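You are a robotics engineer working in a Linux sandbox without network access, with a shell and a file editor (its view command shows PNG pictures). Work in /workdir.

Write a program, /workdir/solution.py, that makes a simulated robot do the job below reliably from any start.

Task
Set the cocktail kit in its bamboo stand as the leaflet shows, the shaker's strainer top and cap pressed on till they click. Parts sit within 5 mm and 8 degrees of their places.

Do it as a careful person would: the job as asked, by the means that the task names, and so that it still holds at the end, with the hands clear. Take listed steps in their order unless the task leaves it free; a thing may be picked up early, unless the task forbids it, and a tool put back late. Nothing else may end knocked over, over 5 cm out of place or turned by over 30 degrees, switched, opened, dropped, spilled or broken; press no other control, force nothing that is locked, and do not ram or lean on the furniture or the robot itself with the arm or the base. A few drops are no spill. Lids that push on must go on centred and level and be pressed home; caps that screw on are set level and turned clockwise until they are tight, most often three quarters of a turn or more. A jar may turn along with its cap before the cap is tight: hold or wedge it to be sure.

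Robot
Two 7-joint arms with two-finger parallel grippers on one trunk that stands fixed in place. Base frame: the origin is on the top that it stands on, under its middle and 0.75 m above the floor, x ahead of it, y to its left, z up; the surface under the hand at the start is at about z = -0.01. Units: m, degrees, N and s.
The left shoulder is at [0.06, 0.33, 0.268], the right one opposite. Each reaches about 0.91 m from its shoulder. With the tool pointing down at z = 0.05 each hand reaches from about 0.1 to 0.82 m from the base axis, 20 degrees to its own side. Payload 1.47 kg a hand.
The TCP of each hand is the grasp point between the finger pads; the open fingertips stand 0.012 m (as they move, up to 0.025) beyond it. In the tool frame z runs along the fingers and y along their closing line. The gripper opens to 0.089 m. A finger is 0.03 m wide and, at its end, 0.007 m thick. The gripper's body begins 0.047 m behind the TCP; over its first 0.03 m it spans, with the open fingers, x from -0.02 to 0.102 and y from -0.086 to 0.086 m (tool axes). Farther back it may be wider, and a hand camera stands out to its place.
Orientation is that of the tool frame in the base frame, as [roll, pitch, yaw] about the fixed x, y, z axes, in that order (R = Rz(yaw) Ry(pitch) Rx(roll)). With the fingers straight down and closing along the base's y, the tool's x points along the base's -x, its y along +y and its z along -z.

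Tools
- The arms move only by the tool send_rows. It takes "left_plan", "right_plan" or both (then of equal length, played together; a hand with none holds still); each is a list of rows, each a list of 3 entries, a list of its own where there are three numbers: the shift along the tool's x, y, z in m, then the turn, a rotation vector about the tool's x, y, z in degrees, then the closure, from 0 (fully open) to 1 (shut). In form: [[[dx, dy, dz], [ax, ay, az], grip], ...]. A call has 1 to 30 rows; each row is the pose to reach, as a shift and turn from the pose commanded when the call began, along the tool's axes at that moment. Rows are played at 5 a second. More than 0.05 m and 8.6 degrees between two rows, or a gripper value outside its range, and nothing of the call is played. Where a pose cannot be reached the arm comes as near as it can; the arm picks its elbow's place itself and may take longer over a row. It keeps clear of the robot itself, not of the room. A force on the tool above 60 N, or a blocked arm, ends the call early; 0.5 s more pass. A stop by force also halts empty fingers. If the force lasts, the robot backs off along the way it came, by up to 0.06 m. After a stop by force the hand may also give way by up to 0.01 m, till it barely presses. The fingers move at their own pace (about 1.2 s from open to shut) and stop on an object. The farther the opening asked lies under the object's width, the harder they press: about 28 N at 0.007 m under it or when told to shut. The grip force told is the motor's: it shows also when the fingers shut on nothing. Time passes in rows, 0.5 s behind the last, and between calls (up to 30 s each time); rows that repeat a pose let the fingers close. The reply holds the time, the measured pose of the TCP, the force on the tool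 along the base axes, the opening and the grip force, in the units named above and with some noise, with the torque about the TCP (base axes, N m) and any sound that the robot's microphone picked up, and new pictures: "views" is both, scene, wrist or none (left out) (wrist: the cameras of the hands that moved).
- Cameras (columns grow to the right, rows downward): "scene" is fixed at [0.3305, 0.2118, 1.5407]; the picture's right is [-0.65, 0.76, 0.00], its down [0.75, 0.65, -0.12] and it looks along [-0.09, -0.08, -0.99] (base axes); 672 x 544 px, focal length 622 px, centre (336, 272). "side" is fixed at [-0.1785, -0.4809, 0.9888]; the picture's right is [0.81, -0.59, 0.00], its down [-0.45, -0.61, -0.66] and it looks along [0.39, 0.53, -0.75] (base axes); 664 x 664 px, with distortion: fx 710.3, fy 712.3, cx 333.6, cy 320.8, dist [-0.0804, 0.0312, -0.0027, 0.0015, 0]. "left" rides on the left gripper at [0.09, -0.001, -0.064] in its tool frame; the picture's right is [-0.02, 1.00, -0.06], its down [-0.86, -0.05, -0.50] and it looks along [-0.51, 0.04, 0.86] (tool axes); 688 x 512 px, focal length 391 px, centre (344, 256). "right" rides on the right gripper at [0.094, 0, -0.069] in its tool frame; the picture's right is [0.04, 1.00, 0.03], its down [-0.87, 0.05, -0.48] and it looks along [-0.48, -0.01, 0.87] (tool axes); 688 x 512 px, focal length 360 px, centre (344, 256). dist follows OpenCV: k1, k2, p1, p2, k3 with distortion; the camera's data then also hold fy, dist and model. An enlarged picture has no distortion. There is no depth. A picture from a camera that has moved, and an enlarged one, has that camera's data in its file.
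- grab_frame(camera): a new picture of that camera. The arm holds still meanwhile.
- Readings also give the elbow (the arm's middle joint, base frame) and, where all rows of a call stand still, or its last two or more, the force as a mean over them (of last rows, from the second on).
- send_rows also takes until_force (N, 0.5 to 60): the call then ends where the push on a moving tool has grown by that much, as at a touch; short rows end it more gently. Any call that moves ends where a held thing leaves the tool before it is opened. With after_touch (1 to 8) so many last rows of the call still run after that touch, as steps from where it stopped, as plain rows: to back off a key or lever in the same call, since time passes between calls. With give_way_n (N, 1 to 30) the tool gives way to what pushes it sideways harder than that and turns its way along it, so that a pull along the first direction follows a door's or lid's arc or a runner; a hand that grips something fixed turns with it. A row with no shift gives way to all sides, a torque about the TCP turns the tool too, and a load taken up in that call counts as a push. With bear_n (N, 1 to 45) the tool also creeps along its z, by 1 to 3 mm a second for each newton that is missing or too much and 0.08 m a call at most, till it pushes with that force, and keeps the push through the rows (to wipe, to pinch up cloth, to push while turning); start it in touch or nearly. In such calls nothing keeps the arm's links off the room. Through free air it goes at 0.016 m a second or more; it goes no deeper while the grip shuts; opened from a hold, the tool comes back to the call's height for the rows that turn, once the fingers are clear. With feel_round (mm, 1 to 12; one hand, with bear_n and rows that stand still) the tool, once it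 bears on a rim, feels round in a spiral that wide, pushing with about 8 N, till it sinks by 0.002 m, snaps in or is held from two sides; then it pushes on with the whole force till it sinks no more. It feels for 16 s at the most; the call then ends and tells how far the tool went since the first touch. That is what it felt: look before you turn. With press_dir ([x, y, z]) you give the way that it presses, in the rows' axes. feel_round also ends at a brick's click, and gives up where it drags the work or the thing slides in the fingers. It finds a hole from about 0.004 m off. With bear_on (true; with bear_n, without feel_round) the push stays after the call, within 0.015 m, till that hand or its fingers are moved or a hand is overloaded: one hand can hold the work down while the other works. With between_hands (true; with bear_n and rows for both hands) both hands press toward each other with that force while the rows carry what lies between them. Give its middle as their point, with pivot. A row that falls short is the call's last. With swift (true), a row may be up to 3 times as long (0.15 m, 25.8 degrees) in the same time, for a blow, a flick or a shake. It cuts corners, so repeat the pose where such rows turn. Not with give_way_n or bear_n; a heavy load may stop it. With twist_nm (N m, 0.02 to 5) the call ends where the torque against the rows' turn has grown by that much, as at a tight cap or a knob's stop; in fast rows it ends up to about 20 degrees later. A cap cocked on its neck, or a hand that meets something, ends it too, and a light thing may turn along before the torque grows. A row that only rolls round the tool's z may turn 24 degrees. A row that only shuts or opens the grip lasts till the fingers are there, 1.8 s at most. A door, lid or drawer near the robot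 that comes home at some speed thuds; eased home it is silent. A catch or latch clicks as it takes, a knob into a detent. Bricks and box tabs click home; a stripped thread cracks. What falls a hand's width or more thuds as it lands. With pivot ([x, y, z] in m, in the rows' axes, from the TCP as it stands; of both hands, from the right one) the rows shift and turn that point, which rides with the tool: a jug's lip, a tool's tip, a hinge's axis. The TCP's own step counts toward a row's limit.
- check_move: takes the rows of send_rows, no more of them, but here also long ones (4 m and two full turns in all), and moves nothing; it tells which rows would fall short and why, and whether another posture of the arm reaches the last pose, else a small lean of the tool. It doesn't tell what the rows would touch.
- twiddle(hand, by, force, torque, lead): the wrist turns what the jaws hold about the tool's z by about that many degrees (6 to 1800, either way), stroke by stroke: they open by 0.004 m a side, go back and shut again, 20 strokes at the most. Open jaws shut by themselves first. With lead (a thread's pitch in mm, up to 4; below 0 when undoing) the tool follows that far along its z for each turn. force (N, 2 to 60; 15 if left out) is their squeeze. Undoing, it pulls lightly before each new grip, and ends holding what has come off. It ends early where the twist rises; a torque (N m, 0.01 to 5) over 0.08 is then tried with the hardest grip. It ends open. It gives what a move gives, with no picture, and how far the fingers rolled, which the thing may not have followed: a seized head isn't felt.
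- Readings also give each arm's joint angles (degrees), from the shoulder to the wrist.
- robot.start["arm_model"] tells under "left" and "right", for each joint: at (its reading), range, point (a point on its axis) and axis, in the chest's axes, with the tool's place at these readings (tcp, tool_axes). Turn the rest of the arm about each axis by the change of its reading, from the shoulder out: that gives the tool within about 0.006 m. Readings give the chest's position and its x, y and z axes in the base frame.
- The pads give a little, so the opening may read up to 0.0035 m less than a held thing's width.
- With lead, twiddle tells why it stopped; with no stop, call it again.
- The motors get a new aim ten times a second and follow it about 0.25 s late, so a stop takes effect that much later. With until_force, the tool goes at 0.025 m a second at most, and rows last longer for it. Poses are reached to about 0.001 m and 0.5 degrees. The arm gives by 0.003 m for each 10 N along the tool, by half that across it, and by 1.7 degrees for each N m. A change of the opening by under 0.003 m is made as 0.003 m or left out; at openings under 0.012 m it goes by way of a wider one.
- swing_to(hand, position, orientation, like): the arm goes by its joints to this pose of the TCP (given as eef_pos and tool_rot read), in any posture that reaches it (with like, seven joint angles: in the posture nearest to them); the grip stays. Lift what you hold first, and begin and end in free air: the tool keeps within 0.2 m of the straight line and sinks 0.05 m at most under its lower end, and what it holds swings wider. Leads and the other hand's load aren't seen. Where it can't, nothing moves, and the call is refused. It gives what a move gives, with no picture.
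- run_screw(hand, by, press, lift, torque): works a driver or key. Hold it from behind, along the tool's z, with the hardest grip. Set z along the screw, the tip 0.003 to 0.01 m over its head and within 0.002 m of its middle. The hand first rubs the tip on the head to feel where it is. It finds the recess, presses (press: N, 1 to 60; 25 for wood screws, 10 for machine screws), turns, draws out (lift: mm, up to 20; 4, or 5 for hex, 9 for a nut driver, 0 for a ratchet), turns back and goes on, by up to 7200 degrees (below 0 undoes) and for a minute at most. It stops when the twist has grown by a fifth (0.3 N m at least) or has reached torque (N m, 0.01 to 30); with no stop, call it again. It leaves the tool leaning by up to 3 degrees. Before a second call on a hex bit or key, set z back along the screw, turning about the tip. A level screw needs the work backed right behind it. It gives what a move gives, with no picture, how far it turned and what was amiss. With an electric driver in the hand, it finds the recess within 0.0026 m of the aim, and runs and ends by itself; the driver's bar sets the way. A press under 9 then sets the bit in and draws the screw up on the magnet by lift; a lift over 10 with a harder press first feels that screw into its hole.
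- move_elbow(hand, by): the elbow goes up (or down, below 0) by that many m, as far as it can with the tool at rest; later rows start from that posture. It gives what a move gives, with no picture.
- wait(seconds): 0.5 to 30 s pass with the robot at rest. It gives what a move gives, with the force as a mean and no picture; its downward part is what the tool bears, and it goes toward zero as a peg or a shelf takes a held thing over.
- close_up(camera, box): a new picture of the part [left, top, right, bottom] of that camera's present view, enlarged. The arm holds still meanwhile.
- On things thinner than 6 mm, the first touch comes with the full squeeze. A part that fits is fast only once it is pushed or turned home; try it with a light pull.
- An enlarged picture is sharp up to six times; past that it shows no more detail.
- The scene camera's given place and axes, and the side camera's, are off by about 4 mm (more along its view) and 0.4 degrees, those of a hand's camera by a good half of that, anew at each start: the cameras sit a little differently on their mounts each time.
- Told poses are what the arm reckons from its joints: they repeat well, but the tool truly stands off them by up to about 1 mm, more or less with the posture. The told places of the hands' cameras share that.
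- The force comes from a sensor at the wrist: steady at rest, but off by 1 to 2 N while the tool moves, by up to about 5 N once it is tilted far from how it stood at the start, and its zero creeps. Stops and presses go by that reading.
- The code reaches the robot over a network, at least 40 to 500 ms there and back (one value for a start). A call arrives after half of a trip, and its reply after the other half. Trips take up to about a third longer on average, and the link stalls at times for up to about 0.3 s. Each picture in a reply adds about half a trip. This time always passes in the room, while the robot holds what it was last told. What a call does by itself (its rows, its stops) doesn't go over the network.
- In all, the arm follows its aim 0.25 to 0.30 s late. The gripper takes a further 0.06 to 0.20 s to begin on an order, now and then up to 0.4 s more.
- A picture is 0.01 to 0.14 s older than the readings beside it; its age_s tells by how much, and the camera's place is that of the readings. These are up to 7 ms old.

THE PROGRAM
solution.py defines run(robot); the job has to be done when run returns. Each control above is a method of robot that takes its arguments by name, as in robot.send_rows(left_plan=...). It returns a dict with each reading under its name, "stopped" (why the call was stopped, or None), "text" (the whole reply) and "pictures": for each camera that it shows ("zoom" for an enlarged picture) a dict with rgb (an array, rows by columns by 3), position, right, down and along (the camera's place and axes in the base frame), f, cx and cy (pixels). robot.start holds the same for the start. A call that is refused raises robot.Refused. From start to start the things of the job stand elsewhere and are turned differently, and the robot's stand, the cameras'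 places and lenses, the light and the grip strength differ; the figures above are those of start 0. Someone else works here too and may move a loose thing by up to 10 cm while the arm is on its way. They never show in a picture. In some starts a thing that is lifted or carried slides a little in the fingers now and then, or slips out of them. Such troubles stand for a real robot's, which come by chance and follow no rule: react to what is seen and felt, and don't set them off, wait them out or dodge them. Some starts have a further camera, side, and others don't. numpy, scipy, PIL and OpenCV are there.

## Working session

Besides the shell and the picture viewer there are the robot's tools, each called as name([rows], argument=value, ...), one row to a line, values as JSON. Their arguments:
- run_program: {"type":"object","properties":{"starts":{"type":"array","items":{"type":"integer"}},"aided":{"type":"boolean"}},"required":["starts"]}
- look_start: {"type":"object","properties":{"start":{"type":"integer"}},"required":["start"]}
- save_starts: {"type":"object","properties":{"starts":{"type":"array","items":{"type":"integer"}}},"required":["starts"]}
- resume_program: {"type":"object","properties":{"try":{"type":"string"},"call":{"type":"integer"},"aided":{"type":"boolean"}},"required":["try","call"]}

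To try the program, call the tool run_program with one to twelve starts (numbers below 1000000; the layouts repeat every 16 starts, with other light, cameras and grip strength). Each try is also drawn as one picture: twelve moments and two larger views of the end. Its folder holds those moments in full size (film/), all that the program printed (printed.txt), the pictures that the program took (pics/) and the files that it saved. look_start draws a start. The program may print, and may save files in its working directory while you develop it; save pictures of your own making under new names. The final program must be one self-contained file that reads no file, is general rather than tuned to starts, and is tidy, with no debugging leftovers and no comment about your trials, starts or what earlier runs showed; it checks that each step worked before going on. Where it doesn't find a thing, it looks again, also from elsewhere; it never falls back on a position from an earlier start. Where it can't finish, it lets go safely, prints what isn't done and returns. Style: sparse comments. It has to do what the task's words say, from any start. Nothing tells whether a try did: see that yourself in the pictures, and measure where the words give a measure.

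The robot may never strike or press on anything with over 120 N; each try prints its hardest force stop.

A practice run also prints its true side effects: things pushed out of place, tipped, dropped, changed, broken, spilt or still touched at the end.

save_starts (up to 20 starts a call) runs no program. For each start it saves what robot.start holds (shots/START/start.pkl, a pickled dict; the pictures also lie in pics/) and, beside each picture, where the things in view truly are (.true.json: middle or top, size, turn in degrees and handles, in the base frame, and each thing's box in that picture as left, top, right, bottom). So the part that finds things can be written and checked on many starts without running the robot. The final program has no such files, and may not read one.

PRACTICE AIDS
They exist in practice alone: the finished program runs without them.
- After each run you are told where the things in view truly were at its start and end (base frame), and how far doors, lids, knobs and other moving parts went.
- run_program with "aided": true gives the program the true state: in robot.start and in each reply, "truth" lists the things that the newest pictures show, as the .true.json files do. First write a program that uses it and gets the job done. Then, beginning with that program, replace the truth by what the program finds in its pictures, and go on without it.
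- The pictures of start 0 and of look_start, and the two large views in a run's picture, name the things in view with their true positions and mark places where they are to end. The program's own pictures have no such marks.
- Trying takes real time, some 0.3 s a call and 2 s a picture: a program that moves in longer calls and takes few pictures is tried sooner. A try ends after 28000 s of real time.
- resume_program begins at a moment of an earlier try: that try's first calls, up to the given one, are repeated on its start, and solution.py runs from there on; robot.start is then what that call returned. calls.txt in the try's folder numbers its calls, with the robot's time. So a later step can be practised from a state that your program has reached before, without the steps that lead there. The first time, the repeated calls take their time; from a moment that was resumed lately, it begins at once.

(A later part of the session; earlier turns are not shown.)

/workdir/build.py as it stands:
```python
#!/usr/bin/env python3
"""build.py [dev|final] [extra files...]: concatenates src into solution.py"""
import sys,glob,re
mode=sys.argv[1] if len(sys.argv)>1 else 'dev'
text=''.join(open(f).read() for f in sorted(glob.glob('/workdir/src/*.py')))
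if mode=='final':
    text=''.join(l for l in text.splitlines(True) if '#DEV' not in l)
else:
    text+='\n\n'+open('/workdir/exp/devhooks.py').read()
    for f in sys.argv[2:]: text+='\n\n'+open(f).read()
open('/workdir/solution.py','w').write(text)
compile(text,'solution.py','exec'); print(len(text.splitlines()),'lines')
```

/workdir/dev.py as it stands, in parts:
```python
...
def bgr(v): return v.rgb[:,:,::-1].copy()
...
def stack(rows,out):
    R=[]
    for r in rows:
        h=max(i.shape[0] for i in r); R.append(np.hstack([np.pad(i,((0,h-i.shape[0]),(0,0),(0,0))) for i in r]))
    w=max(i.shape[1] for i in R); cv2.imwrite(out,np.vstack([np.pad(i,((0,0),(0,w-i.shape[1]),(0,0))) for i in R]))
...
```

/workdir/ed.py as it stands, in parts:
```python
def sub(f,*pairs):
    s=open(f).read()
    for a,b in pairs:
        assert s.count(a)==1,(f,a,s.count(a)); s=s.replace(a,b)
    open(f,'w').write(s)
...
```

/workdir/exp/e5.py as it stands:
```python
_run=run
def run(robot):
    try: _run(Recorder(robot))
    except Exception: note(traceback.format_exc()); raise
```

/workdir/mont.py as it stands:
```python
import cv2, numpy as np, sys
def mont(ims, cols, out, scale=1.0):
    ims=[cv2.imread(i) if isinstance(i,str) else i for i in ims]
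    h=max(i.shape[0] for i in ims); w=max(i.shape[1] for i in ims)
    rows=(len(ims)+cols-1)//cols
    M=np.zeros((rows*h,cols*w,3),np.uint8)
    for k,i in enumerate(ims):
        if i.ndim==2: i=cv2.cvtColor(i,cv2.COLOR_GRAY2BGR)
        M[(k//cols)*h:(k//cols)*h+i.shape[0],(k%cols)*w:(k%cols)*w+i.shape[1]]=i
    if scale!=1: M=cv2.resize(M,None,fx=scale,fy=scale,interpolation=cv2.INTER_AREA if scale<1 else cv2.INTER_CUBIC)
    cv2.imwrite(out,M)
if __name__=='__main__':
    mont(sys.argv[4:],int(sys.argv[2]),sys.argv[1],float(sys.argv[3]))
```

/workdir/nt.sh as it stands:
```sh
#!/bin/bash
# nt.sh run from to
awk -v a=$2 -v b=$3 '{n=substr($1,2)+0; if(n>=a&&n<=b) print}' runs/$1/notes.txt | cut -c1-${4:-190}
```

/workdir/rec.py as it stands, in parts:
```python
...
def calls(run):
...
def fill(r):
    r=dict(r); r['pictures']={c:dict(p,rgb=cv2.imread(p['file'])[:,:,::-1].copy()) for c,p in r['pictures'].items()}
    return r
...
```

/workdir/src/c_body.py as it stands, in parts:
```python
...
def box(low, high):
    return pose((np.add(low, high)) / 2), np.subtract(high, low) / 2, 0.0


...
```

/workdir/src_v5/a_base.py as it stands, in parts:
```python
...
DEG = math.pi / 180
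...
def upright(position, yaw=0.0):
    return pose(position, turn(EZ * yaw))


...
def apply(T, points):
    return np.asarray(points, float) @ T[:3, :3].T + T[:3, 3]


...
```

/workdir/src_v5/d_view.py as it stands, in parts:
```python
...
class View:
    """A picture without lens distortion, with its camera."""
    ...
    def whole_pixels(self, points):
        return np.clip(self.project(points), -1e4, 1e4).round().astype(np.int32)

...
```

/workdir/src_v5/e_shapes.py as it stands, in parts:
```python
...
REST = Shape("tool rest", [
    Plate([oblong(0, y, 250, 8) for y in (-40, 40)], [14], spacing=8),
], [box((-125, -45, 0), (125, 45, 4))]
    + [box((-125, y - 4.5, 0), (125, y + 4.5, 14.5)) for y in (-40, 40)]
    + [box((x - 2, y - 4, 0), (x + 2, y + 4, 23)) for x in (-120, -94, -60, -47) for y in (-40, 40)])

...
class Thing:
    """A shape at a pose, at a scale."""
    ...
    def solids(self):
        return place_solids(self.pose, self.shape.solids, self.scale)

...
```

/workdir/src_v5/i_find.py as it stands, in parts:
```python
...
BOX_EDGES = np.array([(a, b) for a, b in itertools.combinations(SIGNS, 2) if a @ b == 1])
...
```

```bash
cd /workdir && (./nt.sh 025_start213 170 203 120; ./nt.sh 025_start213 236 272 130;  ./nt.sh 025_start213 345 405 120; ./nt.sh 025_start216 213 249 130) | grep -v anchor
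```

```text
[170 276]   in hand [0.71 0.89] [ 0.31  0.74 -0.74] 0.1165
[170 276]   at [-0.85 -0.54 79.68] 0.1694
[173 280]   in hand [0.62 0.77] [-0.06 -0.15  0.01] 0.1308
[173 280]   at [ 0.09 -0.82  7.99] 0.2696
[173 280] BIAS jigger [-1.06  0.48  0.  ]
[174 284]     ! send_rows stopped in row 13 (left hand): the force on the tool changed by as much as was asked; the comm
[174 284]   blocked [-1.05 -0.64  0.59] [-0.2 -0.1  0.5]
[175 286]   dab [0.01 1.55 0.59] [-0.7  0.7  5.2]
[176 287]   dab [-0.66  0.3   0.3 ] [0.1 0.5 4.5]
[177 289]   dab [1.11 1.31 0.5 ] [-0.7  0.7  5. ]
[178 291]   dab [-0.71  2.22  0.49] [-0.4  0.7  5.3]
[179 293]   dab [-0.05 -0.49  0.3 ] [-0.8 -0.4  4.5]
[180 295]   dab [0.86 2.85 0.6 ] [-0.7 -0.3  4.2]
[181 297]   dab [-2.41  0.82  0.2 ] [-0.1 -0.5  4.4]
[182 298]   dab [1.76 0.28 0.5 ] [-0.9 -0.6  4.1]
[183 300]   dab [-0.89  3.64  0.8 ] [-0.7  0.4  5.1]
[184 302]   dab [-1.04 -0.93  0.4 ] [-1.  -0.4  4.2]
[185 304]   dab [1.95 2.75 0.7 ] [-0.4  0.4  5.1]
[186 306]   dab [-2.41  2.05 -0.11] [0.2 0.2 5. ]
[187 308]   dab [ 1.28 -1.    0.4 ] [-0.7  0.1  4.5]
[188 309]   dab [0.28 4.48 0.9 ] [-0.5  0.8  5. ]
[189 311]   dab [-2.46 -0.29  0.2 ] [-0.4 -0.2  5. ]
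[190 313]   dab [3.32 1.   0.7 ] [-0.6  0.4  4.9]
[192 313]   in hand [0.66 0.75] [-1.12 -0.44 -0.1 ] 2.905
[192 313]   at [ 8.19 -2.2   0.69] 2.69
[200 323]   in hand [0.67 0.8  0.77] [ 0.03 -0.06 -0.11] 0.08517
[200 323]   at [0.94 0.44 7.91] 0.1801
[201 327]     ! send_rows stopped in row 11 (left hand): the force on the tool changed by as much as was asked; the comm
[201 327]   blocked [0.53 0.89 0.01] [-0.1  0.4  0.7]
[202 329]   dab [-0.3   1.29  0.11] [-0.5  1.1  5. ]
[203 331]   dab [-0.41 -0.82 -2.39] [ 0.1  0.4 -0.3]
[237 386]   check [0.69 0.64] [  0.1    0.62 -37.7 ] 0.2451 TRUE [-21.27  30.07  76.01] yaw -174 tilt 0
[237 386] direct 2.58
[237 386] take bar spoon right h123 w5.4 a30+ pad(-8,8) None
[242 400]   before grasp right 0.7126 0.8609 [ 1.17 -0.73  0.13]
[244 401]   before grasp right 0.7405 0.7891 [ 0.57 -0.27 -0.33]
[246 406]   width 0.016 0.005417
[246 406] TROUBLE bar spoon the fingers did not close on it
[269 438] found ['bar spoon 0.70/0.67+0.04 [ 283. -144.   10.] [-1.  0.]', 'bar spoon 0.74/0.64+0.00 [ 283. -144.   10.] [-1.  0.]
[269 438] direct 4.284
[269 438] take bar spoon right h106 w5.4 a45+ pad(-6,10) None
[345 596]   in hand [0.69 0.72] [1.16 0.07 0.06] 2.298
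[345 596]   at [ 1.68  0.23 79.92] 2.292
[348 599]   in hand [0.71 0.59] [ 0.03  0.13 -0.05] 0.2808
[348 599]   at [0.05 0.53 7.66] 0.1702
[348 599] BIAS cocktail strainer [0.  1.7 0. ]
[349 603]     ! send_rows stopped in row 12 (right hand): the force on the tool changed by as much as was asked; the com
[349 603]   blocked [0.22 0.43 1.06] [-0.3 -0.3  0.1]
[350 605]   dab [0.19 0.42 1.05] [-0.3 -0.4  3.1]
[351 607]   dab [-0.21 -0.81  1.17] [-0.7 -0.8  4.3]
[352 609]   dab [-0.17 -0.37  1.25] [-0.2  0.   3.2]
[353 611]   dab [-0.27  0.79  1.17] [-0.4 -1.2  3.8]
[354 612]   dab [ 0.02 -1.92  1.28] [-0.3 -1.   4.2]
[355 614]   dab [-0.01  1.22  1.16] [-0.1 -1.   3.7]
[356 616]   dab [-0.7  -0.99  1.06] [ 0.1 -0.9  4. ]
[357 618]   dab [ 0.11 -1.19  1.17] [-0.3 -0.7  4.8]
[358 620]   dab [0.37 1.9  0.88] [-0.6 -0.7  3.3]
[359 622]   dab [-0.67 -2.73  1.36] [-0.4 -0.4  3.7]
[360 623]   dab [0.33 0.82 1.07] [-0.2 -0.8  3.7]
[361 625]   dab [-0.58  0.56  1.18] [ 0.  -1.   4.2]
[362 627]   dab [ 0.47 -2.68  1.07] [-0.1 -1.1  4.2]
[363 629]   dab [0.34 2.8  1.08] [-0.3 -0.9  3.9]
[364 631]   dab [-1.06 -1.84  1.07] [-0.1 -0.6  4.6]
[365 633]   dab [-0.12 -0.89  1.06] [-0.4 -1.   3.8]
[367 633]   in hand [0.68 0.6 ] [-0.22 -1.91 -0.28] 0.448
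[367 633]   at [-0.09 -2.16  0.8 ] 0.439
[375 641]   in hand [0.61 0.48 0.74] [-0.29 -0.72  0.22] 2.012
[375 641]   at [-3.34 -5.51  8.  ] 2.378
[383 649]   in hand [0.71 0.35 0.64] [-0.08 -0.67  0.07] 0.8212
[383 649]   at [-0.92 -1.16  7.53] 1.16
[384 657]     ! send_rows stopped in row 11 (right hand): the force on the tool changed by as much as was asked; the com
[384 657]   blocked [-0.82 -0.44  0.13] [-0.6  0.4  0.2]
[385 659]   dab [ 0.02  0.43 -1.45] [-0.8 -0.1  0.2]
[386 663]     ! send_rows stopped in row 18 (right hand): the force on the tool changed by as much as was asked; the com
[386 663]   sunk [  0.87  -0.46 -37.01] [-0.2  0.1  0.7]
[388 663]   in hand [0.68 0.63] [-0.78 -1.42  0.38] 1.041
[388 663]   at [  0.49   0.36 -38.07] 1.013
[393 669]   check [0.68 0.66] [ -0.51  -2.54 -36.99] 0.8888 TRUE [95.52 21.63 64.47] yaw 0 tilt 2
[393 669] direct 8.2
[393 669] handover 2.662
[393 669] take bottle opener left h94 w39.6 a105+ pad(3,9) h156 w2.6 a0+ pad(0,18)
[398 691]   before grasp left 0.8633 1 [ 0.61  0.02 -0.5 ]
[400 693]   before grasp left 0.8624 1 [ 0.9  -0.21 -0.24]
[402 698]   width 0.0397 0.03959
[403 700]     ! send_rows stopped in row 8 (left hand): the held thing left the tool; the commanded pose is now the meas
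[403 700] TROUBLE bottle opener it slipped out of the fingers
[214 418]   check [0.74 0.7 ] [ -0.41  -0.33 -37.57] 0.6004 TRUE [-21.9   29.6   76.36] yaw -58 tilt 0
[214 418] direct 4.021
[214 418] take bar spoon right h119 w4.9 a45- pad(9,6) None
[220 439]   before grasp right 0.8245 0.8571 [ 2.26  0.29 -0.37]
[222 441]   before grasp right 0.5682 1 [ 1.21  0.47 -0.39]
[224 447]   width 0.0147 0.004902
[224 447] TROUBLE bar spoon the fingers did not close on it
[247 483] found ['bar spoon 0.74/0.70+0.04 [ 392. -391.    9.] [-1.  0.]', 'bar spoon 0.81/0.69+0.00 [ 392. -391.    9.] [-0.9  0.
[247 483] direct 4.671
[247 483] take bar spoon right h111 w4.9 a30+ pad(-9,7) None
```

```bash
cd /workdir && grep -B1 "did not close" runs/0[12]*/notes.txt | grep width | cut -c1-120; for s in 213 216; do grep "found \['tool rest" runs/025_start$s/notes.txt | cut -c1-200; done; grep -m1 "commanded pose now" runs/025_start213/notes.txt; ./py - <<'E'
from rec import calls
C=calls('025_start213'); print(C[174][2]['stopped'])
for i in (244,245,246): print(C[i][0],C[i][2].get('right_eef_pos'),C[i][2].get('right_ft_force'),C[i][2].get('stopped'))
E
ls runs/025_start213/k24* runs/025_start216/k22*; python3 mont.py v/a.png 2 1 runs/025_start213/k244* runs/025_start216/k222* runs/025_start213/k27[0-9]*spoon* 
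```

```text
runs/016_start111/notes.txt-[247 411]   width 0.0304 0.01997
runs/017_start201/notes.txt-[438 824]   width 0 0.005079
runs/025_start213/notes.txt-[246 406]   width 0.016 0.005417
runs/025_start216/notes.txt-[224 447]   width 0.0147 0.004902
[49 67] found ['tool rest 0.50/0.46+0.12 [ 270. -198.    4.] [0. 1.]', 'tool rest 0.50/0.46+0.12 [ 270. -198.    4.] [0. 1.]']
[51 85] found ['tool rest 0.57/0.54+0.12 [ 406. -438.    3.] [0. 1.]', 'tool rest 0.57/0.54+0.12 [ 406. -438.    3.] [0. 1.]']
[69 124]     ! send_rows stopped in row 13 (left hand): the force on the tool changed by as much as was asked; the commanded pose now l 
stopped in row 13 (left hand): the force on the tool changed by as much as was asked; the commanded pose now lies on the row's line, as far along as the tool got
close_up None None None
send_rows [0.3073, -0.1481, 0.0272] [0.2, -2.0, 1.1] None
send_rows [0.3074, -0.1481, 0.0272] [0.4, -1.8, 1.0] None
runs/025_start213/k242_030_spoon.jpg
runs/025_start213/k244_031_spoon.jpg
runs/025_start216/k220_027_spoon.jpg
runs/025_start216/k222_028_spoon.jpg
```

View /workdir/v/a.png

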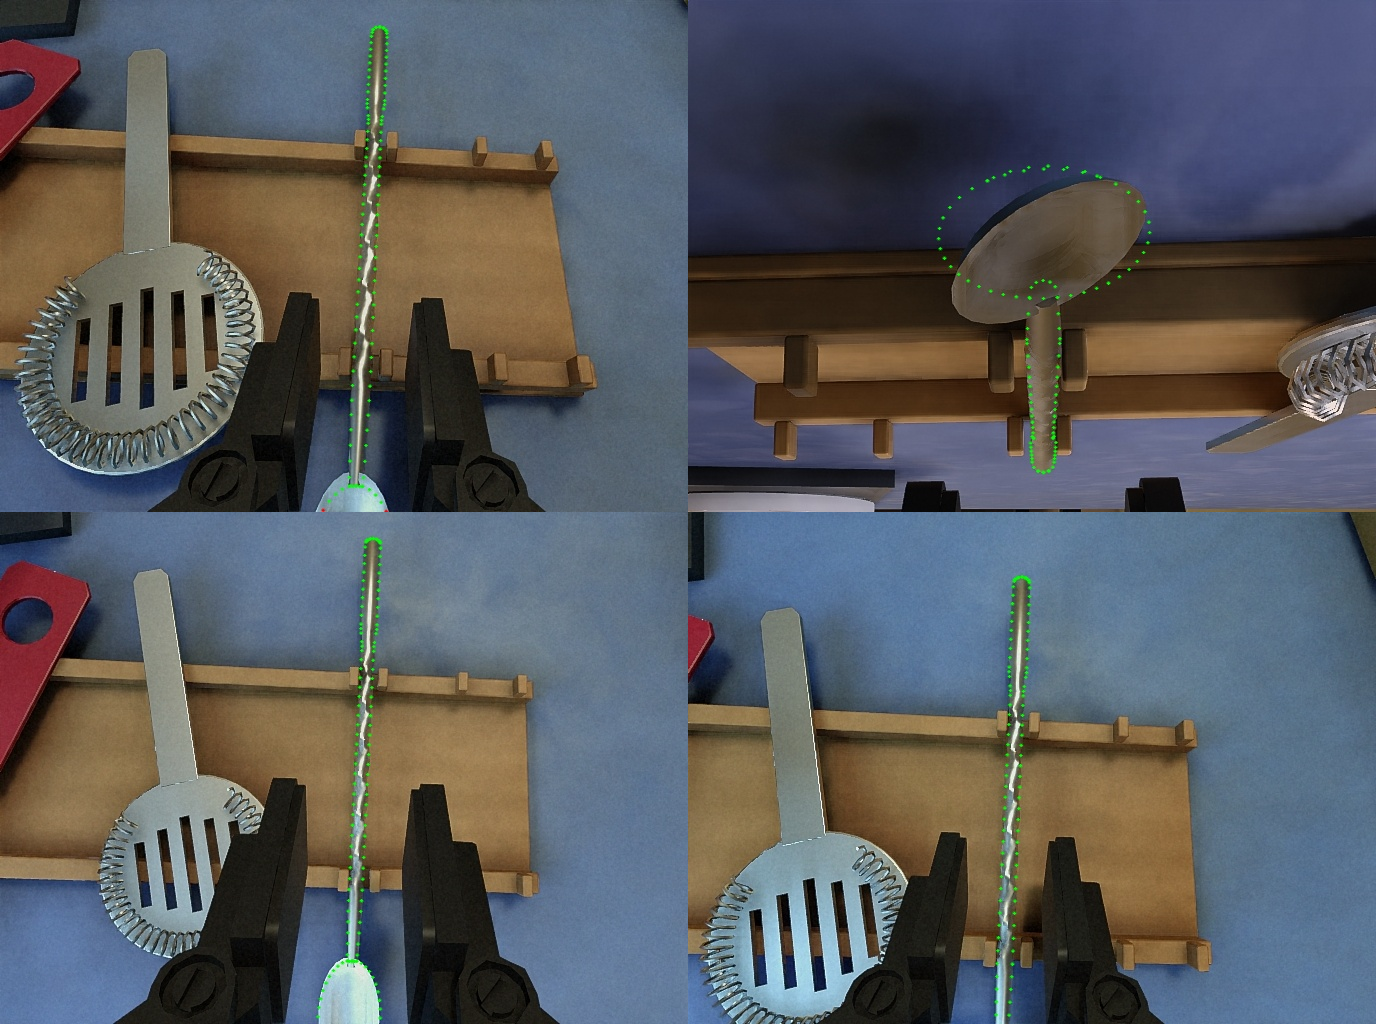

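```bash
cd /workdir && ./py - <<'E'
from dev import *
from rec import *
rows=[]
for run,i in (('025_start216',222),('025_start216',220),('025_start213',244)):
    C=calls(run); r=fill(C[i][2]); v=View('right',list(r['pictures'].values())[0])
    tr={}
    for n,k,x in C[:i+1]:
        if isinstance(x,dict):
            for t in x.get('truth') or []: tr[t['name']]=t
    t=tr['tool rest']; print(t, tr['bamboo stand'])
    s=tr['bamboo stand']['size'][0]/.28
    th=Thing(REST,upright((*t['centre'][:2],t['foot_top_z'][0]),t['yaw']*DEG),s)
    im=bgr(v)
    for T,h,_ in th.solids()[3:]:
        cv2.polylines(im,list(v.whole_pixels(apply(T,BOX_EDGES*h))),False,(0,255,0))
    rows.append(im)
stack([rows[:2],rows[2:]],'v/a.png')
E
```

```text
{'name': 'tool rest', 'centre': [0.406, -0.437, 0.003], 'size': [0.236, 0.085, 0.022], 'yaw': -73.0, 'tilt': 0, 'foot_top_z': [-0.008, 0.014]} {'name': 'bamboo stand', 'centre': [0.139, -0.142, 0.015], 'size': [0.264, 0.106, 0.045], 'yaw': -175.0, 'tilt': 0, 'foot_top_z': [-0.008, 0.038]}
{'name': 'tool rest', 'centre': [0.406, -0.437, 0.003], 'size': [0.236, 0.085, 0.022], 'yaw': -73.0, 'tilt': 0, 'foot_top_z': [-0.008, 0.014]} {'name': 'bamboo stand', 'centre': [0.139, -0.142, 0.015], 'size': [0.264, 0.106, 0.045], 'yaw': -175.0, 'tilt': 0, 'foot_top_z': [-0.008, 0.038]}
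{'name': 'tool rest', 'centre': [0.271, -0.196, 0.005], 'size': [0.26, 0.094, 0.024], 'yaw': -102.0, 'tilt': 0, 'foot_top_z': [-0.007, 0.017]} {'name': 'bamboo stand', 'centre': [0.23, 0.118, 0.018], 'size': [0.291, 0.117, 0.05], 'yaw': 178.0, 'tilt': 0, 'foot_top_z': [-0.007, 0.043]}
```

View /workdir/v/a.png

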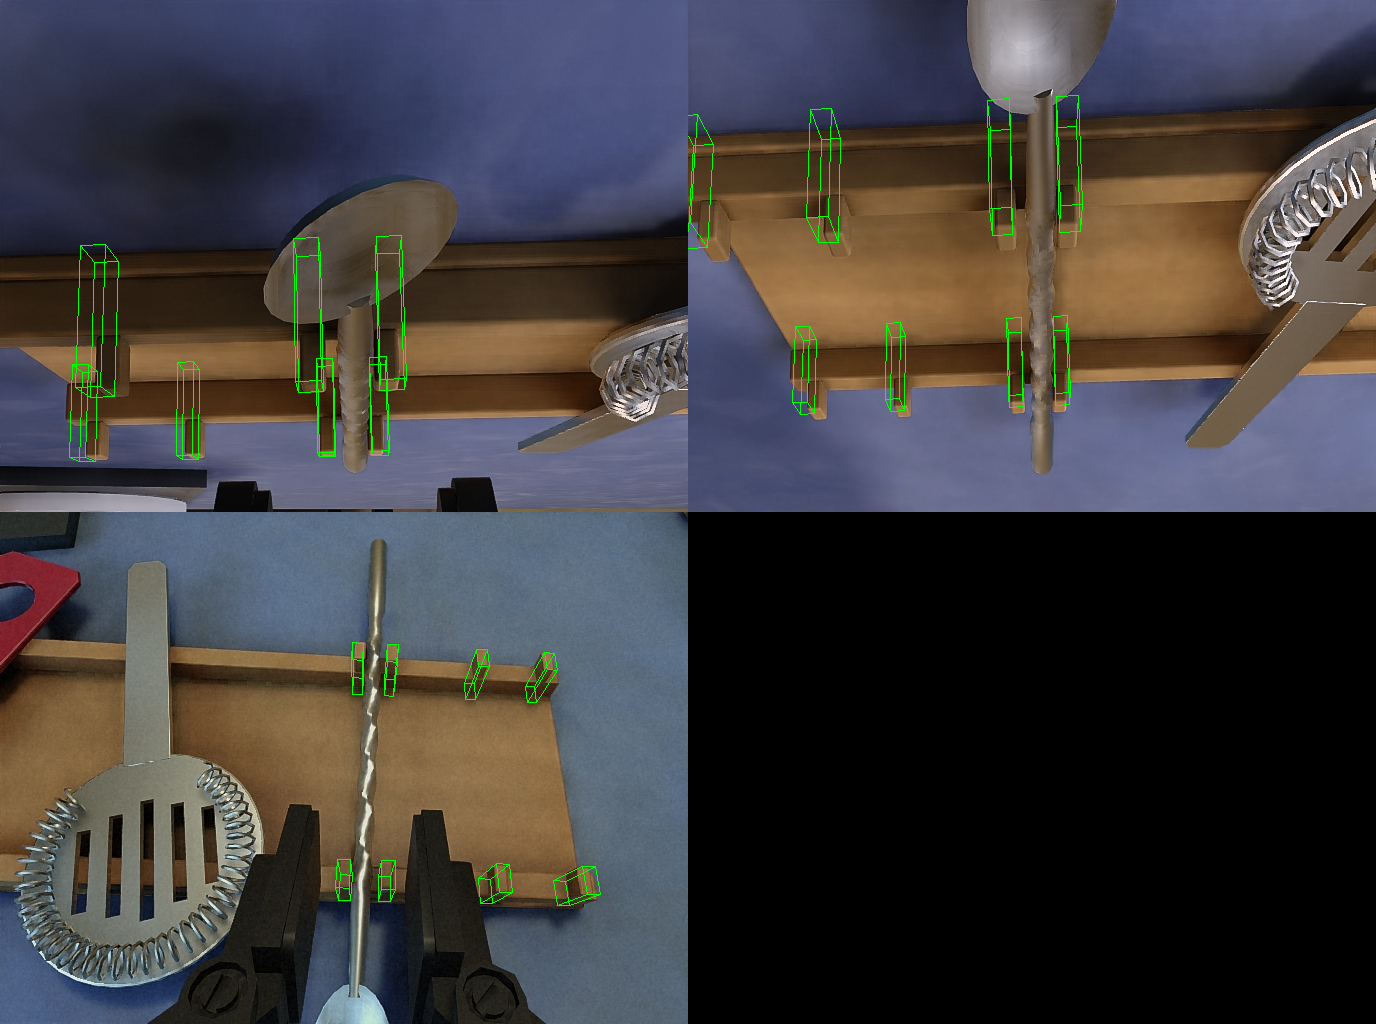

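```bash
cd /workdir && cat /tmp/t9a.log /tmp/t9b.log | grep "layout\|spoon\|muddler" | tr -s ' ' | cut -c1-90 | tr '\n' ' '; echo; python3 - <<'E'
from ed import sub
sub('src/e_shapes.py',("box((x - 2, y - 4, 0), (x + 2, y + 4, 23))","box((x - 3, y - 6, 0), (x + 3, y + 6, 25))"))
E
(timeout 560 ./py -u exp/t9.py 0 1 2 3 4 5 6 7 > /tmp/t9c.log 2>&1 &) ; timeout 560 ./py -u exp/t9.py 8 9 10 11 12 13 14 15 > /tmp/t9d.log 2>&1; sleep 5; cat /tmp/t9c.log /tmp/t9d.log | grep "layout\|spoon\|muddler\|FAIL\|rror" | tr -s ' ' | cut -c1-90 | tr '\n' ' '
```

```text
layout 0 layout 1  bar spoon 5.7s ['direct 3.1'] right h118 w5 a30+ pad(-9,6)  layout 2 layout 3 layout 4 layout 5 layout 6 layout 7 layout 8  muddler 6.8s ['direct 3.8'] right h105 w17 a30+ pad(-3,13)   bar spoon 7.9s ['direct 4.8'] right h126 w4 a45- pad(10,5)  layout 9 layout 10 layout 11 layout 12 layout 13  bar spoon 7.8s ['direct 5.4', 'handover 3.6'] right h94 w5 a75+ pad(-3,8) -> h145 w5 a45- layout 14 layout 15 
layout 0 layout 1  bar spoon 5.6s ['direct 3.5'] right h102 w5 a30+ pad(-8,8)  layout 2 layout 3 layout 4 layout 5 layout 6 layout 7 layout 8  muddler 5.9s ['direct 3.9'] right h105 w17 a30+ pad(-2,14)   bar spoon 6.6s ['direct 5.4'] right h118 w4 a45- pad(10,5)  layout 9 layout 10 layout 11 layout 12 layout 13  bar spoon 7.0s ['direct 6.4', 'handover 3.3'] right h94 w5 a75+ pad(-3,9) -> h145 w5 a45- layout 14  bar spoon 7.2s ['direct 3.1'] right h102 w5 a45+ pad(-5,11)  layout 15 
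```

```bash
cd /workdir && python3 build.py dev exp/e5.py
```

```text
2474 lines
```

run_program(starts=[146,147,148,149,150,151,152,153,154,155,156,157])

```text
start 146: the program ran to its end; ended at 583 s after 355 calls; force stops 0; side effects: none; picture: runs/026_start146/film.png
truly, at the start (base frame, m): bamboo stand middle [0.242, 0.102, 0.02], turned -4.0 degrees; shaker tin middle [0.262, -0.084, 0.046], turned -52.0 degrees; copper jigger middle [0.222, 0.399, 0.038], turned -90.0 degrees; muddler middle [0.433, -0.184, 0.019], turned -84.0 degrees; bar spoon middle [0.449, -0.231, 0.013], turned -84.0 degrees; cocktail strainer middle [0.458, -0.289, 0.016], turned -87.0 degrees; flat bottle opener middle [0.473, -0.381, 0.012], turned -90.0 degrees; strainer top middle [0.206, 0.283, 0.021], turned 108.0 degrees; shaker cap middle [0.287, 0.293, 0.008], turned -2.0 degrees; leaflet middle [0.58, 0.261, 0.132], turned -84.0 degrees; tool rest middle [0.454, -0.279, 0.008], turned -84.0 degrees
truly, at the end (base frame, m): bamboo stand middle [0.243, 0.102, 0.02], turned -4.0 degrees; shaker tin middle [0.155, 0.109, 0.063], turned -105.0 degrees; copper jigger middle [0.22, 0.08, 0.07], turned -116.0 degrees; muddler middle [0.224, 0.131, 0.091], turned 94.0 degrees; bar spoon middle [0.273, 0.125, 0.105], turned -4.0 degrees; cocktail strainer middle [0.333, 0.117, 0.08], turned -4.0 degrees; flat bottle opener middle [0.308, 0.073, 0.086], turned -4.0 degrees; strainer top middle [0.155, 0.109, 0.129], turned 122.0 degrees; shaker cap middle [0.155, 0.109, 0.151], turned -51.0 degrees
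The shaker tin: it is not where it was.
The kit is set.

start 147: the program did not end by itself; ended at 58 s after 48 calls; force stops 0; side effects: none; picture: runs/026_start147/film.png
truly, at the start (base frame, m): bamboo stand middle [0.416, -0.028, 0.023], turned -153.0 degrees; shaker tin middle [0.463, -0.229, 0.051], turned 92.0 degrees; copper jigger middle [0.554, -0.142, 0.042], turned 40.0 degrees; muddler middle [0.258, 0.034, 0.022], turned 98.0 degrees; bar spoon middle [0.238, 0.082, 0.016], turned 98.0 degrees; cocktail strainer middle [0.221, 0.158, 0.019], turned 97.0 degrees; flat bottle opener middle [0.215, 0.236, 0.014], turned 103.0 degrees; strainer top middle [0.205, -0.146, 0.025], turned -142.0 degrees; shaker cap middle [0.346, -0.321, 0.011], turned -109.0 degrees; tool rest middle [0.232, 0.132, 0.011], turned 98.0 degrees
truly, at the end (base frame, m): bamboo stand middle [0.416, -0.028, 0.023], turned -153.0 degrees; shaker tin middle [0.463, -0.229, 0.051], turned 92.0 degrees; copper jigger middle [0.554, -0.142, 0.042], turned 40.0 degrees; muddler middle [0.258, 0.034, 0.022], turned 98.0 degrees; bar spoon middle [0.238, 0.082, 0.016], turned 98.0 degrees; cocktail strainer middle [0.221, 0.158, 0.019], turned 97.0 degrees; flat bottle opener middle [0.215, 0.236, 0.014], turned 103.0 degrees; strainer top middle [0.205, -0.146, 0.025], turned -142.0 degrees; shaker cap middle [0.346, -0.321, 0.011], turned -109.0 degrees

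start 148: the program ran to its end; ended at 564 s after 351 calls; force stops 0; side effects: none; picture: runs/026_start148/film.png
truly, at the start (base frame, m): bamboo stand middle [0.252, 0.083, 0.023], turned -9.0 degrees; shaker tin middle [0.436, 0.3, 0.051], turned -96.0 degrees; copper jigger middle [0.344, 0.296, 0.042], turned -43.0 degrees; muddler middle [0.326, -0.159, 0.022], turned -128.0 degrees; bar spoon middle [0.304, -0.206, 0.015], turned -128.0 degrees; cocktail strainer middle [0.26, -0.261, 0.019], turned -128.0 degrees; flat bottle opener middle [0.208, -0.318, 0.014], turned -142.0 degrees; strainer top middle [0.287, 0.431, 0.025], turned -69.0 degrees; shaker cap middle [0.23, 0.227, 0.011], turned -51.0 degrees; leaflet middle [0.628, 0.29, 0.14], turned -96.0 degrees; tool rest middle [0.272, -0.246, 0.01], turned -128.0 degrees
truly, at the end (base frame, m): bamboo stand middle [0.252, 0.083, 0.023], turned -9.0 degrees; shaker tin middle [0.159, 0.097, 0.068], turned -102.0 degrees; copper jigger middle [0.227, 0.061, 0.076], turned -53.0 degrees; muddler middle [0.235, 0.115, 0.097], turned 89.0 degrees; bar spoon middle [0.283, 0.106, 0.113], turned -9.0 degrees; cocktail strainer middle [0.348, 0.091, 0.087], turned -9.0 degrees; flat bottle opener middle [0.317, 0.044, 0.092], turned -9.0 degrees; strainer top middle [0.159, 0.097, 0.137], turned -146.0 degrees; shaker cap middle [0.159, 0.097, 0.161], turned -83.0 degrees
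The shaker tin: it is not where it was.
The kit is set.

start 149: the program ran to its end; ended at 662 s after 357 calls; force stops 0; side effects: none; picture: runs/026_start149/film.png
truly, at the start (base frame, m): bamboo stand middle [0.23, 0.118, 0.018], turned 178.0 degrees; shaker tin middle [0.469, 0.121, 0.047], turned 119.0 degrees; copper jigger middle [0.574, 0.192, 0.039], turned -85.0 degrees; muddler middle [0.282, -0.088, 0.017], turned -102.0 degrees; bar spoon middle [0.283, -0.143, 0.01], turned -102.0 degrees; cocktail strainer middle [0.257, -0.218, 0.014], turned -87.0 degrees; flat bottle opener middle [0.246, -0.307, 0.009], turned -119.0 degrees; strainer top middle [0.221, 0.324, 0.02], turned -126.0 degrees; shaker cap middle [0.317, 0.285, 0.005], turned -27.0 degrees; leaflet middle [0.658, 0.439, 0.117], turned -92.0 degrees; tool rest middle [0.271, -0.196, 0.005], turned -102.0 degrees
truly, at the end (base frame, m): bamboo stand middle [0.23, 0.118, 0.018], turned 178.0 degrees; shaker tin middle [0.33, 0.114, 0.066], turned 117.0 degrees; copper jigger middle [0.255, 0.144, 0.074], turned -88.0 degrees; muddler middle [0.252, 0.087, 0.097], turned 4.0 degrees; bar spoon middle [0.198, 0.092, 0.113], turned 178.0 degrees; cocktail strainer middle [0.13, 0.097, 0.086], turned 179.0 degrees; flat bottle opener middle [0.157, 0.15, 0.092], turned 177.0 degrees; strainer top middle [0.33, 0.114, 0.139], turned -128.0 degrees; shaker cap middle [0.33, 0.114, 0.164], turned -96.0 degrees
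The kit is set.

start 150: the program ran to its end; ended at 688 s after 408 calls; force stops 0; side effects: none; picture: runs/026_start150/film.png
truly, at the start (base frame, m): bamboo stand middle [0.227, -0.027, 0.014], turned 60.0 degrees; shaker tin middle [0.404, 0.106, 0.042], turned 42.0 degrees; copper jigger middle [0.298, 0.222, 0.034], turned 172.0 degrees; muddler middle [0.252, -0.256, 0.014], turned -68.0 degrees; bar spoon middle [0.282, -0.298, 0.007], turned -68.0 degrees; cocktail strainer middle [0.306, -0.356, 0.011], turned -73.0 degrees; flat bottle opener middle [0.35, -0.434, 0.006], turned -73.0 degrees; strainer top middle [0.112, 0.204, 0.016], turned 75.0 degrees; shaker cap middle [0.367, 0.325, 0.003], turned -95.0 degrees; leaflet middle [0.596, 0.251, 0.131], turned -94.0 degrees; tool rest middle [0.3, -0.344, 0.002], turned -68.0 degrees
truly, at the end (base frame, m): bamboo stand middle [0.227, -0.027, 0.014], turned 60.0 degrees; shaker tin middle [0.182, -0.107, 0.059], turned -86.0 degrees; copper jigger middle [0.238, -0.058, 0.066], turned -173.0 degrees; muddler middle [0.191, -0.031, 0.087], turned -134.0 degrees; bar spoon middle [0.219, 0.014, 0.102], turned 60.0 degrees; cocktail strainer middle [0.253, 0.062, 0.077], turned 60.0 degrees; flat bottle opener middle [0.284, 0.021, 0.082], turned 59.0 degrees; strainer top middle [0.182, -0.107, 0.126], turned 158.0 degrees; shaker cap middle [0.182, -0.107, 0.149], turned -126.0 degrees
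The shaker tin: it slipped out of the fingers.
The shaker tin: there was no room to grip it.
The kit is set.

start 151: the program ran to its end; ended at 627 s after 369 calls; force stops 0; side effects: none; picture: runs/026_start151/film.png
truly, at the start (base frame, m): bamboo stand middle [0.301, -0.007, 0.017], turned -45.0 degrees; shaker tin middle [0.22, 0.42, 0.044], turned -33.0 degrees; copper jigger middle [0.194, 0.278, 0.036], turned 5.0 degrees; muddler middle [0.229, -0.189, 0.016], turned -69.0 degrees; bar spoon middle [0.257, -0.23, 0.01], turned -69.0 degrees; cocktail strainer middle [0.282, -0.297, 0.014], turned -84.0 degrees; flat bottle opener middle [0.299, -0.367, 0.009], turned -83.0 degrees; strainer top middle [0.356, 0.334, 0.019], turned -17.0 degrees; shaker cap middle [0.243, 0.188, 0.006], turned 179.0 degrees; tool rest middle [0.273, -0.276, 0.005], turned -69.0 degrees; leaflet middle [0.624, 0.232, 0.131], turned -91.0 degrees
truly, at the end (base frame, m): bamboo stand middle [0.301, -0.007, 0.017], turned -45.0 degrees; shaker tin middle [0.238, 0.056, 0.061], turned -12.0 degrees; copper jigger middle [0.269, -0.009, 0.068], turned -61.0 degrees; muddler middle [0.306, 0.028, 0.088], turned 97.0 degrees; bar spoon middle [0.338, -0.009, 0.103], turned -45.0 degrees; cocktail strainer middle [0.379, -0.055, 0.078], turned -43.0 degrees; flat bottle opener middle [0.329, -0.073, 0.084], turned -45.0 degrees; strainer top middle [0.238, 0.056, 0.127], turned -59.0 degrees; shaker cap middle [0.238, 0.056, 0.149], turned 68.0 degrees
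The kit is set.

start 152: the program ran to its end; ended at 1699 s after 920 calls; force stops 0; side effects: none; picture: runs/026_start152/film.png
truly, at the start (base frame, m): bamboo stand middle [0.139, -0.142, 0.015], turned -175.0 degrees; shaker tin middle [0.395, -0.211, 0.042], turned -178.0 degrees; copper jigger middle [0.255, 0.047, 0.034], turned 173.0 degrees; muddler middle [0.366, -0.345, 0.014], turned -73.0 degrees; bar spoon middle [0.392, -0.389, 0.008], turned -73.0 degrees; cocktail strainer middle [0.397, -0.454, 0.011], turned -82.0 degrees; flat bottle opener middle [0.443, -0.536, 0.007], turned -87.0 degrees; strainer top middle [0.108, 0.088, 0.017], turned 159.0 degrees; shaker cap middle [0.25, 0.264, 0.004], turned -47.0 degrees; leaflet middle [0.51, 0.12, 0.135], turned -85.0 degrees; tool rest middle [0.405, -0.436, 0.003], turned -73.0 degrees
truly, at the end (base frame, m): bamboo stand middle [0.139, -0.142, 0.015], turned -175.0 degrees; shaker tin middle [0.228, -0.134, 0.059], turned -130.0 degrees; copper jigger middle [0.157, -0.115, 0.066], turned 156.0 degrees; muddler middle [0.162, -0.168, 0.087], turned -146.0 degrees; bar spoon middle [0.13, -0.281, -0.004], turned 74.0 degrees; cocktail strainer middle [0.052, -0.173, 0.076], turned -174.0 degrees; flat bottle opener middle [0.069, -0.122, 0.082], turned 5.0 degrees; strainer top middle [0.228, -0.134, 0.125], turned 117.0 degrees; shaker cap middle [0.228, -0.134, 0.148], turned 138.0 degrees
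The bar spoon: it is not seen in its place.
The bar spoon: it was not found.
The bar spoon: it is not where it was.
The bar spoon: the fingers met something.
The bar spoon: it was not found.
Not done: bar spoon.

start 153: the program ran to its end; ended at 666 s after 372 calls; force stops 0; side effects: none; picture: runs/026_start153/film.png
truly, at the start (base frame, m): bamboo stand middle [0.255, -0.062, 0.02], turned 23.0 degrees; shaker tin middle [0.305, 0.364, 0.047], turned -83.0 degrees; copper jigger middle [0.507, 0.268, 0.039], turned -133.0 degrees; muddler middle [0.354, -0.218, 0.019], turned -84.0 degrees; bar spoon middle [0.369, -0.273, 0.012], turned -75.0 degrees; cocktail strainer middle [0.378, -0.325, 0.016], turned -84.0 degrees; flat bottle opener middle [0.38, -0.417, 0.011], turned -79.0 degrees; strainer top middle [0.267, 0.081, 0.022], turned -104.0 degrees; shaker cap middle [0.09, 0.229, 0.008], turned -134.0 degrees; tool rest middle [0.377, -0.317, 0.007], turned -84.0 degrees; leaflet middle [0.634, 0.233, 0.124], turned -93.0 degrees
truly, at the end (base frame, m): bamboo stand middle [0.255, -0.062, 0.02], turned 23.0 degrees; shaker tin middle [0.17, -0.1, 0.065], turned -81.0 degrees; copper jigger middle [0.245, -0.094, 0.072], turned -176.0 degrees; muddler middle [0.224, -0.044, 0.094], turned -150.0 degrees; bar spoon middle [0.27, -0.023, 0.109], turned 23.0 degrees; cocktail strainer middle [0.332, -0.005, 0.083], turned 23.0 degrees; flat bottle opener middle [0.332, -0.061, 0.089], turned 23.0 degrees; strainer top middle [0.17, -0.1, 0.133], turned -124.0 degrees; shaker cap middle [0.17, -0.1, 0.157], turned -43.0 degrees
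The kit is set.

start 154: the program ran to its end; ended at 517 s after 315 calls; force stops 0; side effects: none; picture: runs/026_start154/film.png
truly, at the start (base frame, m): bamboo stand middle [0.332, 0.056, 0.015], turned 13.0 degrees; shaker tin middle [0.274, 0.397, 0.043], turned -85.0 degrees; copper jigger middle [0.389, 0.354, 0.035], turned 102.0 degrees; muddler middle [0.262, -0.084, 0.014], turned -109.0 degrees; bar spoon middle [0.258, -0.138, 0.007], turned -109.0 degrees; cocktail strainer middle [0.235, -0.194, 0.011], turned -111.0 degrees; flat bottle opener middle [0.216, -0.285, 0.006], turned -120.0 degrees; strainer top middle [0.207, 0.249, 0.017], turned 165.0 degrees; shaker cap middle [0.163, 0.143, 0.003], turned 115.0 degrees; leaflet middle [0.531, 0.441, 0.128], turned -79.0 degrees; tool rest middle [0.24, -0.186, 0.002], turned -109.0 degrees
truly, at the end (base frame, m): bamboo stand middle [0.332, 0.057, 0.015], turned 14.0 degrees; shaker tin middle [0.241, 0.035, 0.061], turned -138.0 degrees; copper jigger middle [0.316, 0.026, 0.069], turned 3.0 degrees; muddler middle [0.304, 0.081, 0.091], turned -158.0 degrees; bar spoon middle [0.354, 0.093, 0.106], turned 14.0 degrees; cocktail strainer middle [0.419, 0.101, 0.08], turned 14.0 degrees; flat bottle opener middle [0.409, 0.048, 0.086], turned 13.0 degrees; strainer top middle [0.241, 0.035, 0.131], turned 135.0 degrees; shaker cap middle [0.241, 0.035, 0.155], turned 83.0 degrees
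The kit is set.

start 155: the program ran to its end; ended at 735 s after 430 calls; force stops 0; side effects: none; picture: runs/026_start155/film.png
truly, at the start (base frame, m): bamboo stand middle [0.336, 0.034, 0.02], turned 96.0 degrees; shaker tin middle [0.289, 0.289, 0.049], turned 99.0 degrees; copper jigger middle [0.093, 0.182, 0.041], turned -65.0 degrees; muddler middle [0.22, -0.193, 0.019], turned -86.0 degrees; bar spoon middle [0.237, -0.246, 0.012], turned -86.0 degrees; cocktail strainer middle [0.239, -0.328, 0.016], turned -96.0 degrees; flat bottle opener middle [0.255, -0.409, 0.011], turned -72.0 degrees; strainer top middle [0.12, 0.018, 0.022], turned -101.0 degrees; shaker cap middle [0.28, 0.367, 0.007], turned -123.0 degrees; leaflet middle [0.582, 0.274, 0.132], turned -87.0 degrees; tool rest middle [0.241, -0.3, 0.007], turned -86.0 degrees
truly, at the end (base frame, m): bamboo stand middle [0.336, 0.034, 0.02], turned 96.0 degrees; shaker tin middle [0.346, -0.063, 0.068], turned 39.0 degrees; copper jigger middle [0.365, 0.014, 0.076], turned -76.0 degrees; muddler middle [0.308, 0.009, 0.099], turned -99.0 degrees; bar spoon middle [0.3, 0.064, 0.115], turned 96.0 degrees; cocktail strainer middle [0.302, 0.13, 0.088], turned 95.0 degrees; flat bottle opener middle [0.358, 0.111, 0.094], turned 95.0 degrees; strainer top middle [0.346, -0.063, 0.141], turned -164.0 degrees; shaker cap middle [0.346, -0.063, 0.166], turned -86.0 degrees
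The strainer top: it slipped out of the fingers.
The shaker cap: it is not where it was.
The bar spoon: it slipped out of the fingers.
The bar spoon: it is not seen in its place.
The kit is set.

start 156: the program did not end by itself; ended at 96 s after 72 calls; force stops 0; side effects: none; picture: runs/026_start156/film.png
truly, at the start (base frame, m): bamboo stand middle [0.336, 0.29, 0.015], turned 99.0 degrees; shaker tin middle [0.3, 0.522, 0.043], turned -94.0 degrees; copper jigger middle [0.214, 0.233, 0.035], turned -67.0 degrees; muddler middle [0.267, -0.023, 0.015], turned -100.0 degrees; bar spoon middle [0.27, -0.074, 0.008], turned -100.0 degrees; cocktail strainer middle [0.261, -0.145, 0.012], turned -108.0 degrees; flat bottle opener middle [0.233, -0.214, 0.007], turned -93.0 degrees; strainer top middle [0.093, 0.155, 0.017], turned -8.0 degrees; shaker cap middle [0.147, 0.24, 0.004], turned 19.0 degrees; leaflet middle [0.574, 0.487, 0.123], turned -89.0 degrees; tool rest middle [0.262, -0.122, 0.003], turned -100.0 degrees
truly, at the end (base frame, m): bamboo stand middle [0.336, 0.29, 0.015], turned 99.0 degrees; shaker tin middle [0.3, 0.522, 0.043], turned -94.0 degrees; copper jigger middle [0.214, 0.233, 0.035], turned -67.0 degrees; muddler middle [0.267, -0.023, 0.015], turned -100.0 degrees; bar spoon middle [0.27, -0.074, 0.008], turned -100.0 degrees; cocktail strainer middle [0.261, -0.145, 0.012], turned -108.0 degrees; flat bottle opener middle [0.233, -0.214, 0.007], turned -93.0 degrees; strainer top middle [0.093, 0.155, 0.017], turned -8.0 degrees; shaker cap middle [0.147, 0.24, 0.004], turned 19.0 degrees

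start 157: the program ran to its end; ended at 612 s after 350 calls; force stops 0; side effects: none; picture: runs/026_start157/film.png
truly, at the start (base frame, m): bamboo stand middle [0.245, -0.075, 0.02], turned -40.0 degrees; shaker tin middle [0.252, 0.289, 0.049], turned 69.0 degrees; copper jigger middle [0.375, 0.121, 0.04], turned 12.0 degrees; muddler middle [0.343, -0.284, 0.019], turned -90.0 degrees; bar spoon middle [0.359, -0.343, 0.012], turned -79.0 degrees; cocktail strainer middle [0.345, -0.418, 0.016], turned -74.0 degrees; flat bottle opener middle [0.348, -0.488, 0.011], turned -79.0 degrees; strainer top middle [0.4, 0.201, 0.022], turned 57.0 degrees; shaker cap middle [0.125, 0.21, 0.008], turned -12.0 degrees; tool rest middle [0.355, -0.389, 0.007], turned -90.0 degrees; leaflet middle [0.621, 0.112, 0.121], turned -88.0 degrees
truly, at the end (base frame, m): bamboo stand middle [0.245, -0.075, 0.02], turned -40.0 degrees; shaker tin middle [0.172, -0.014, 0.067], turned -57.0 degrees; copper jigger middle [0.21, -0.081, 0.075], turned -3.0 degrees; muddler middle [0.247, -0.038, 0.097], turned 125.0 degrees; bar spoon middle [0.286, -0.069, 0.113], turned -39.0 degrees; cocktail strainer middle [0.333, -0.117, 0.086], turned -40.0 degrees; flat bottle opener middle [0.282, -0.143, 0.092], turned 141.0 degrees; strainer top middle [0.172, -0.014, 0.138], turned 17.0 degrees; shaker cap middle [0.172, -0.014, 0.162], turned 46.0 degrees
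The kit is set.
```

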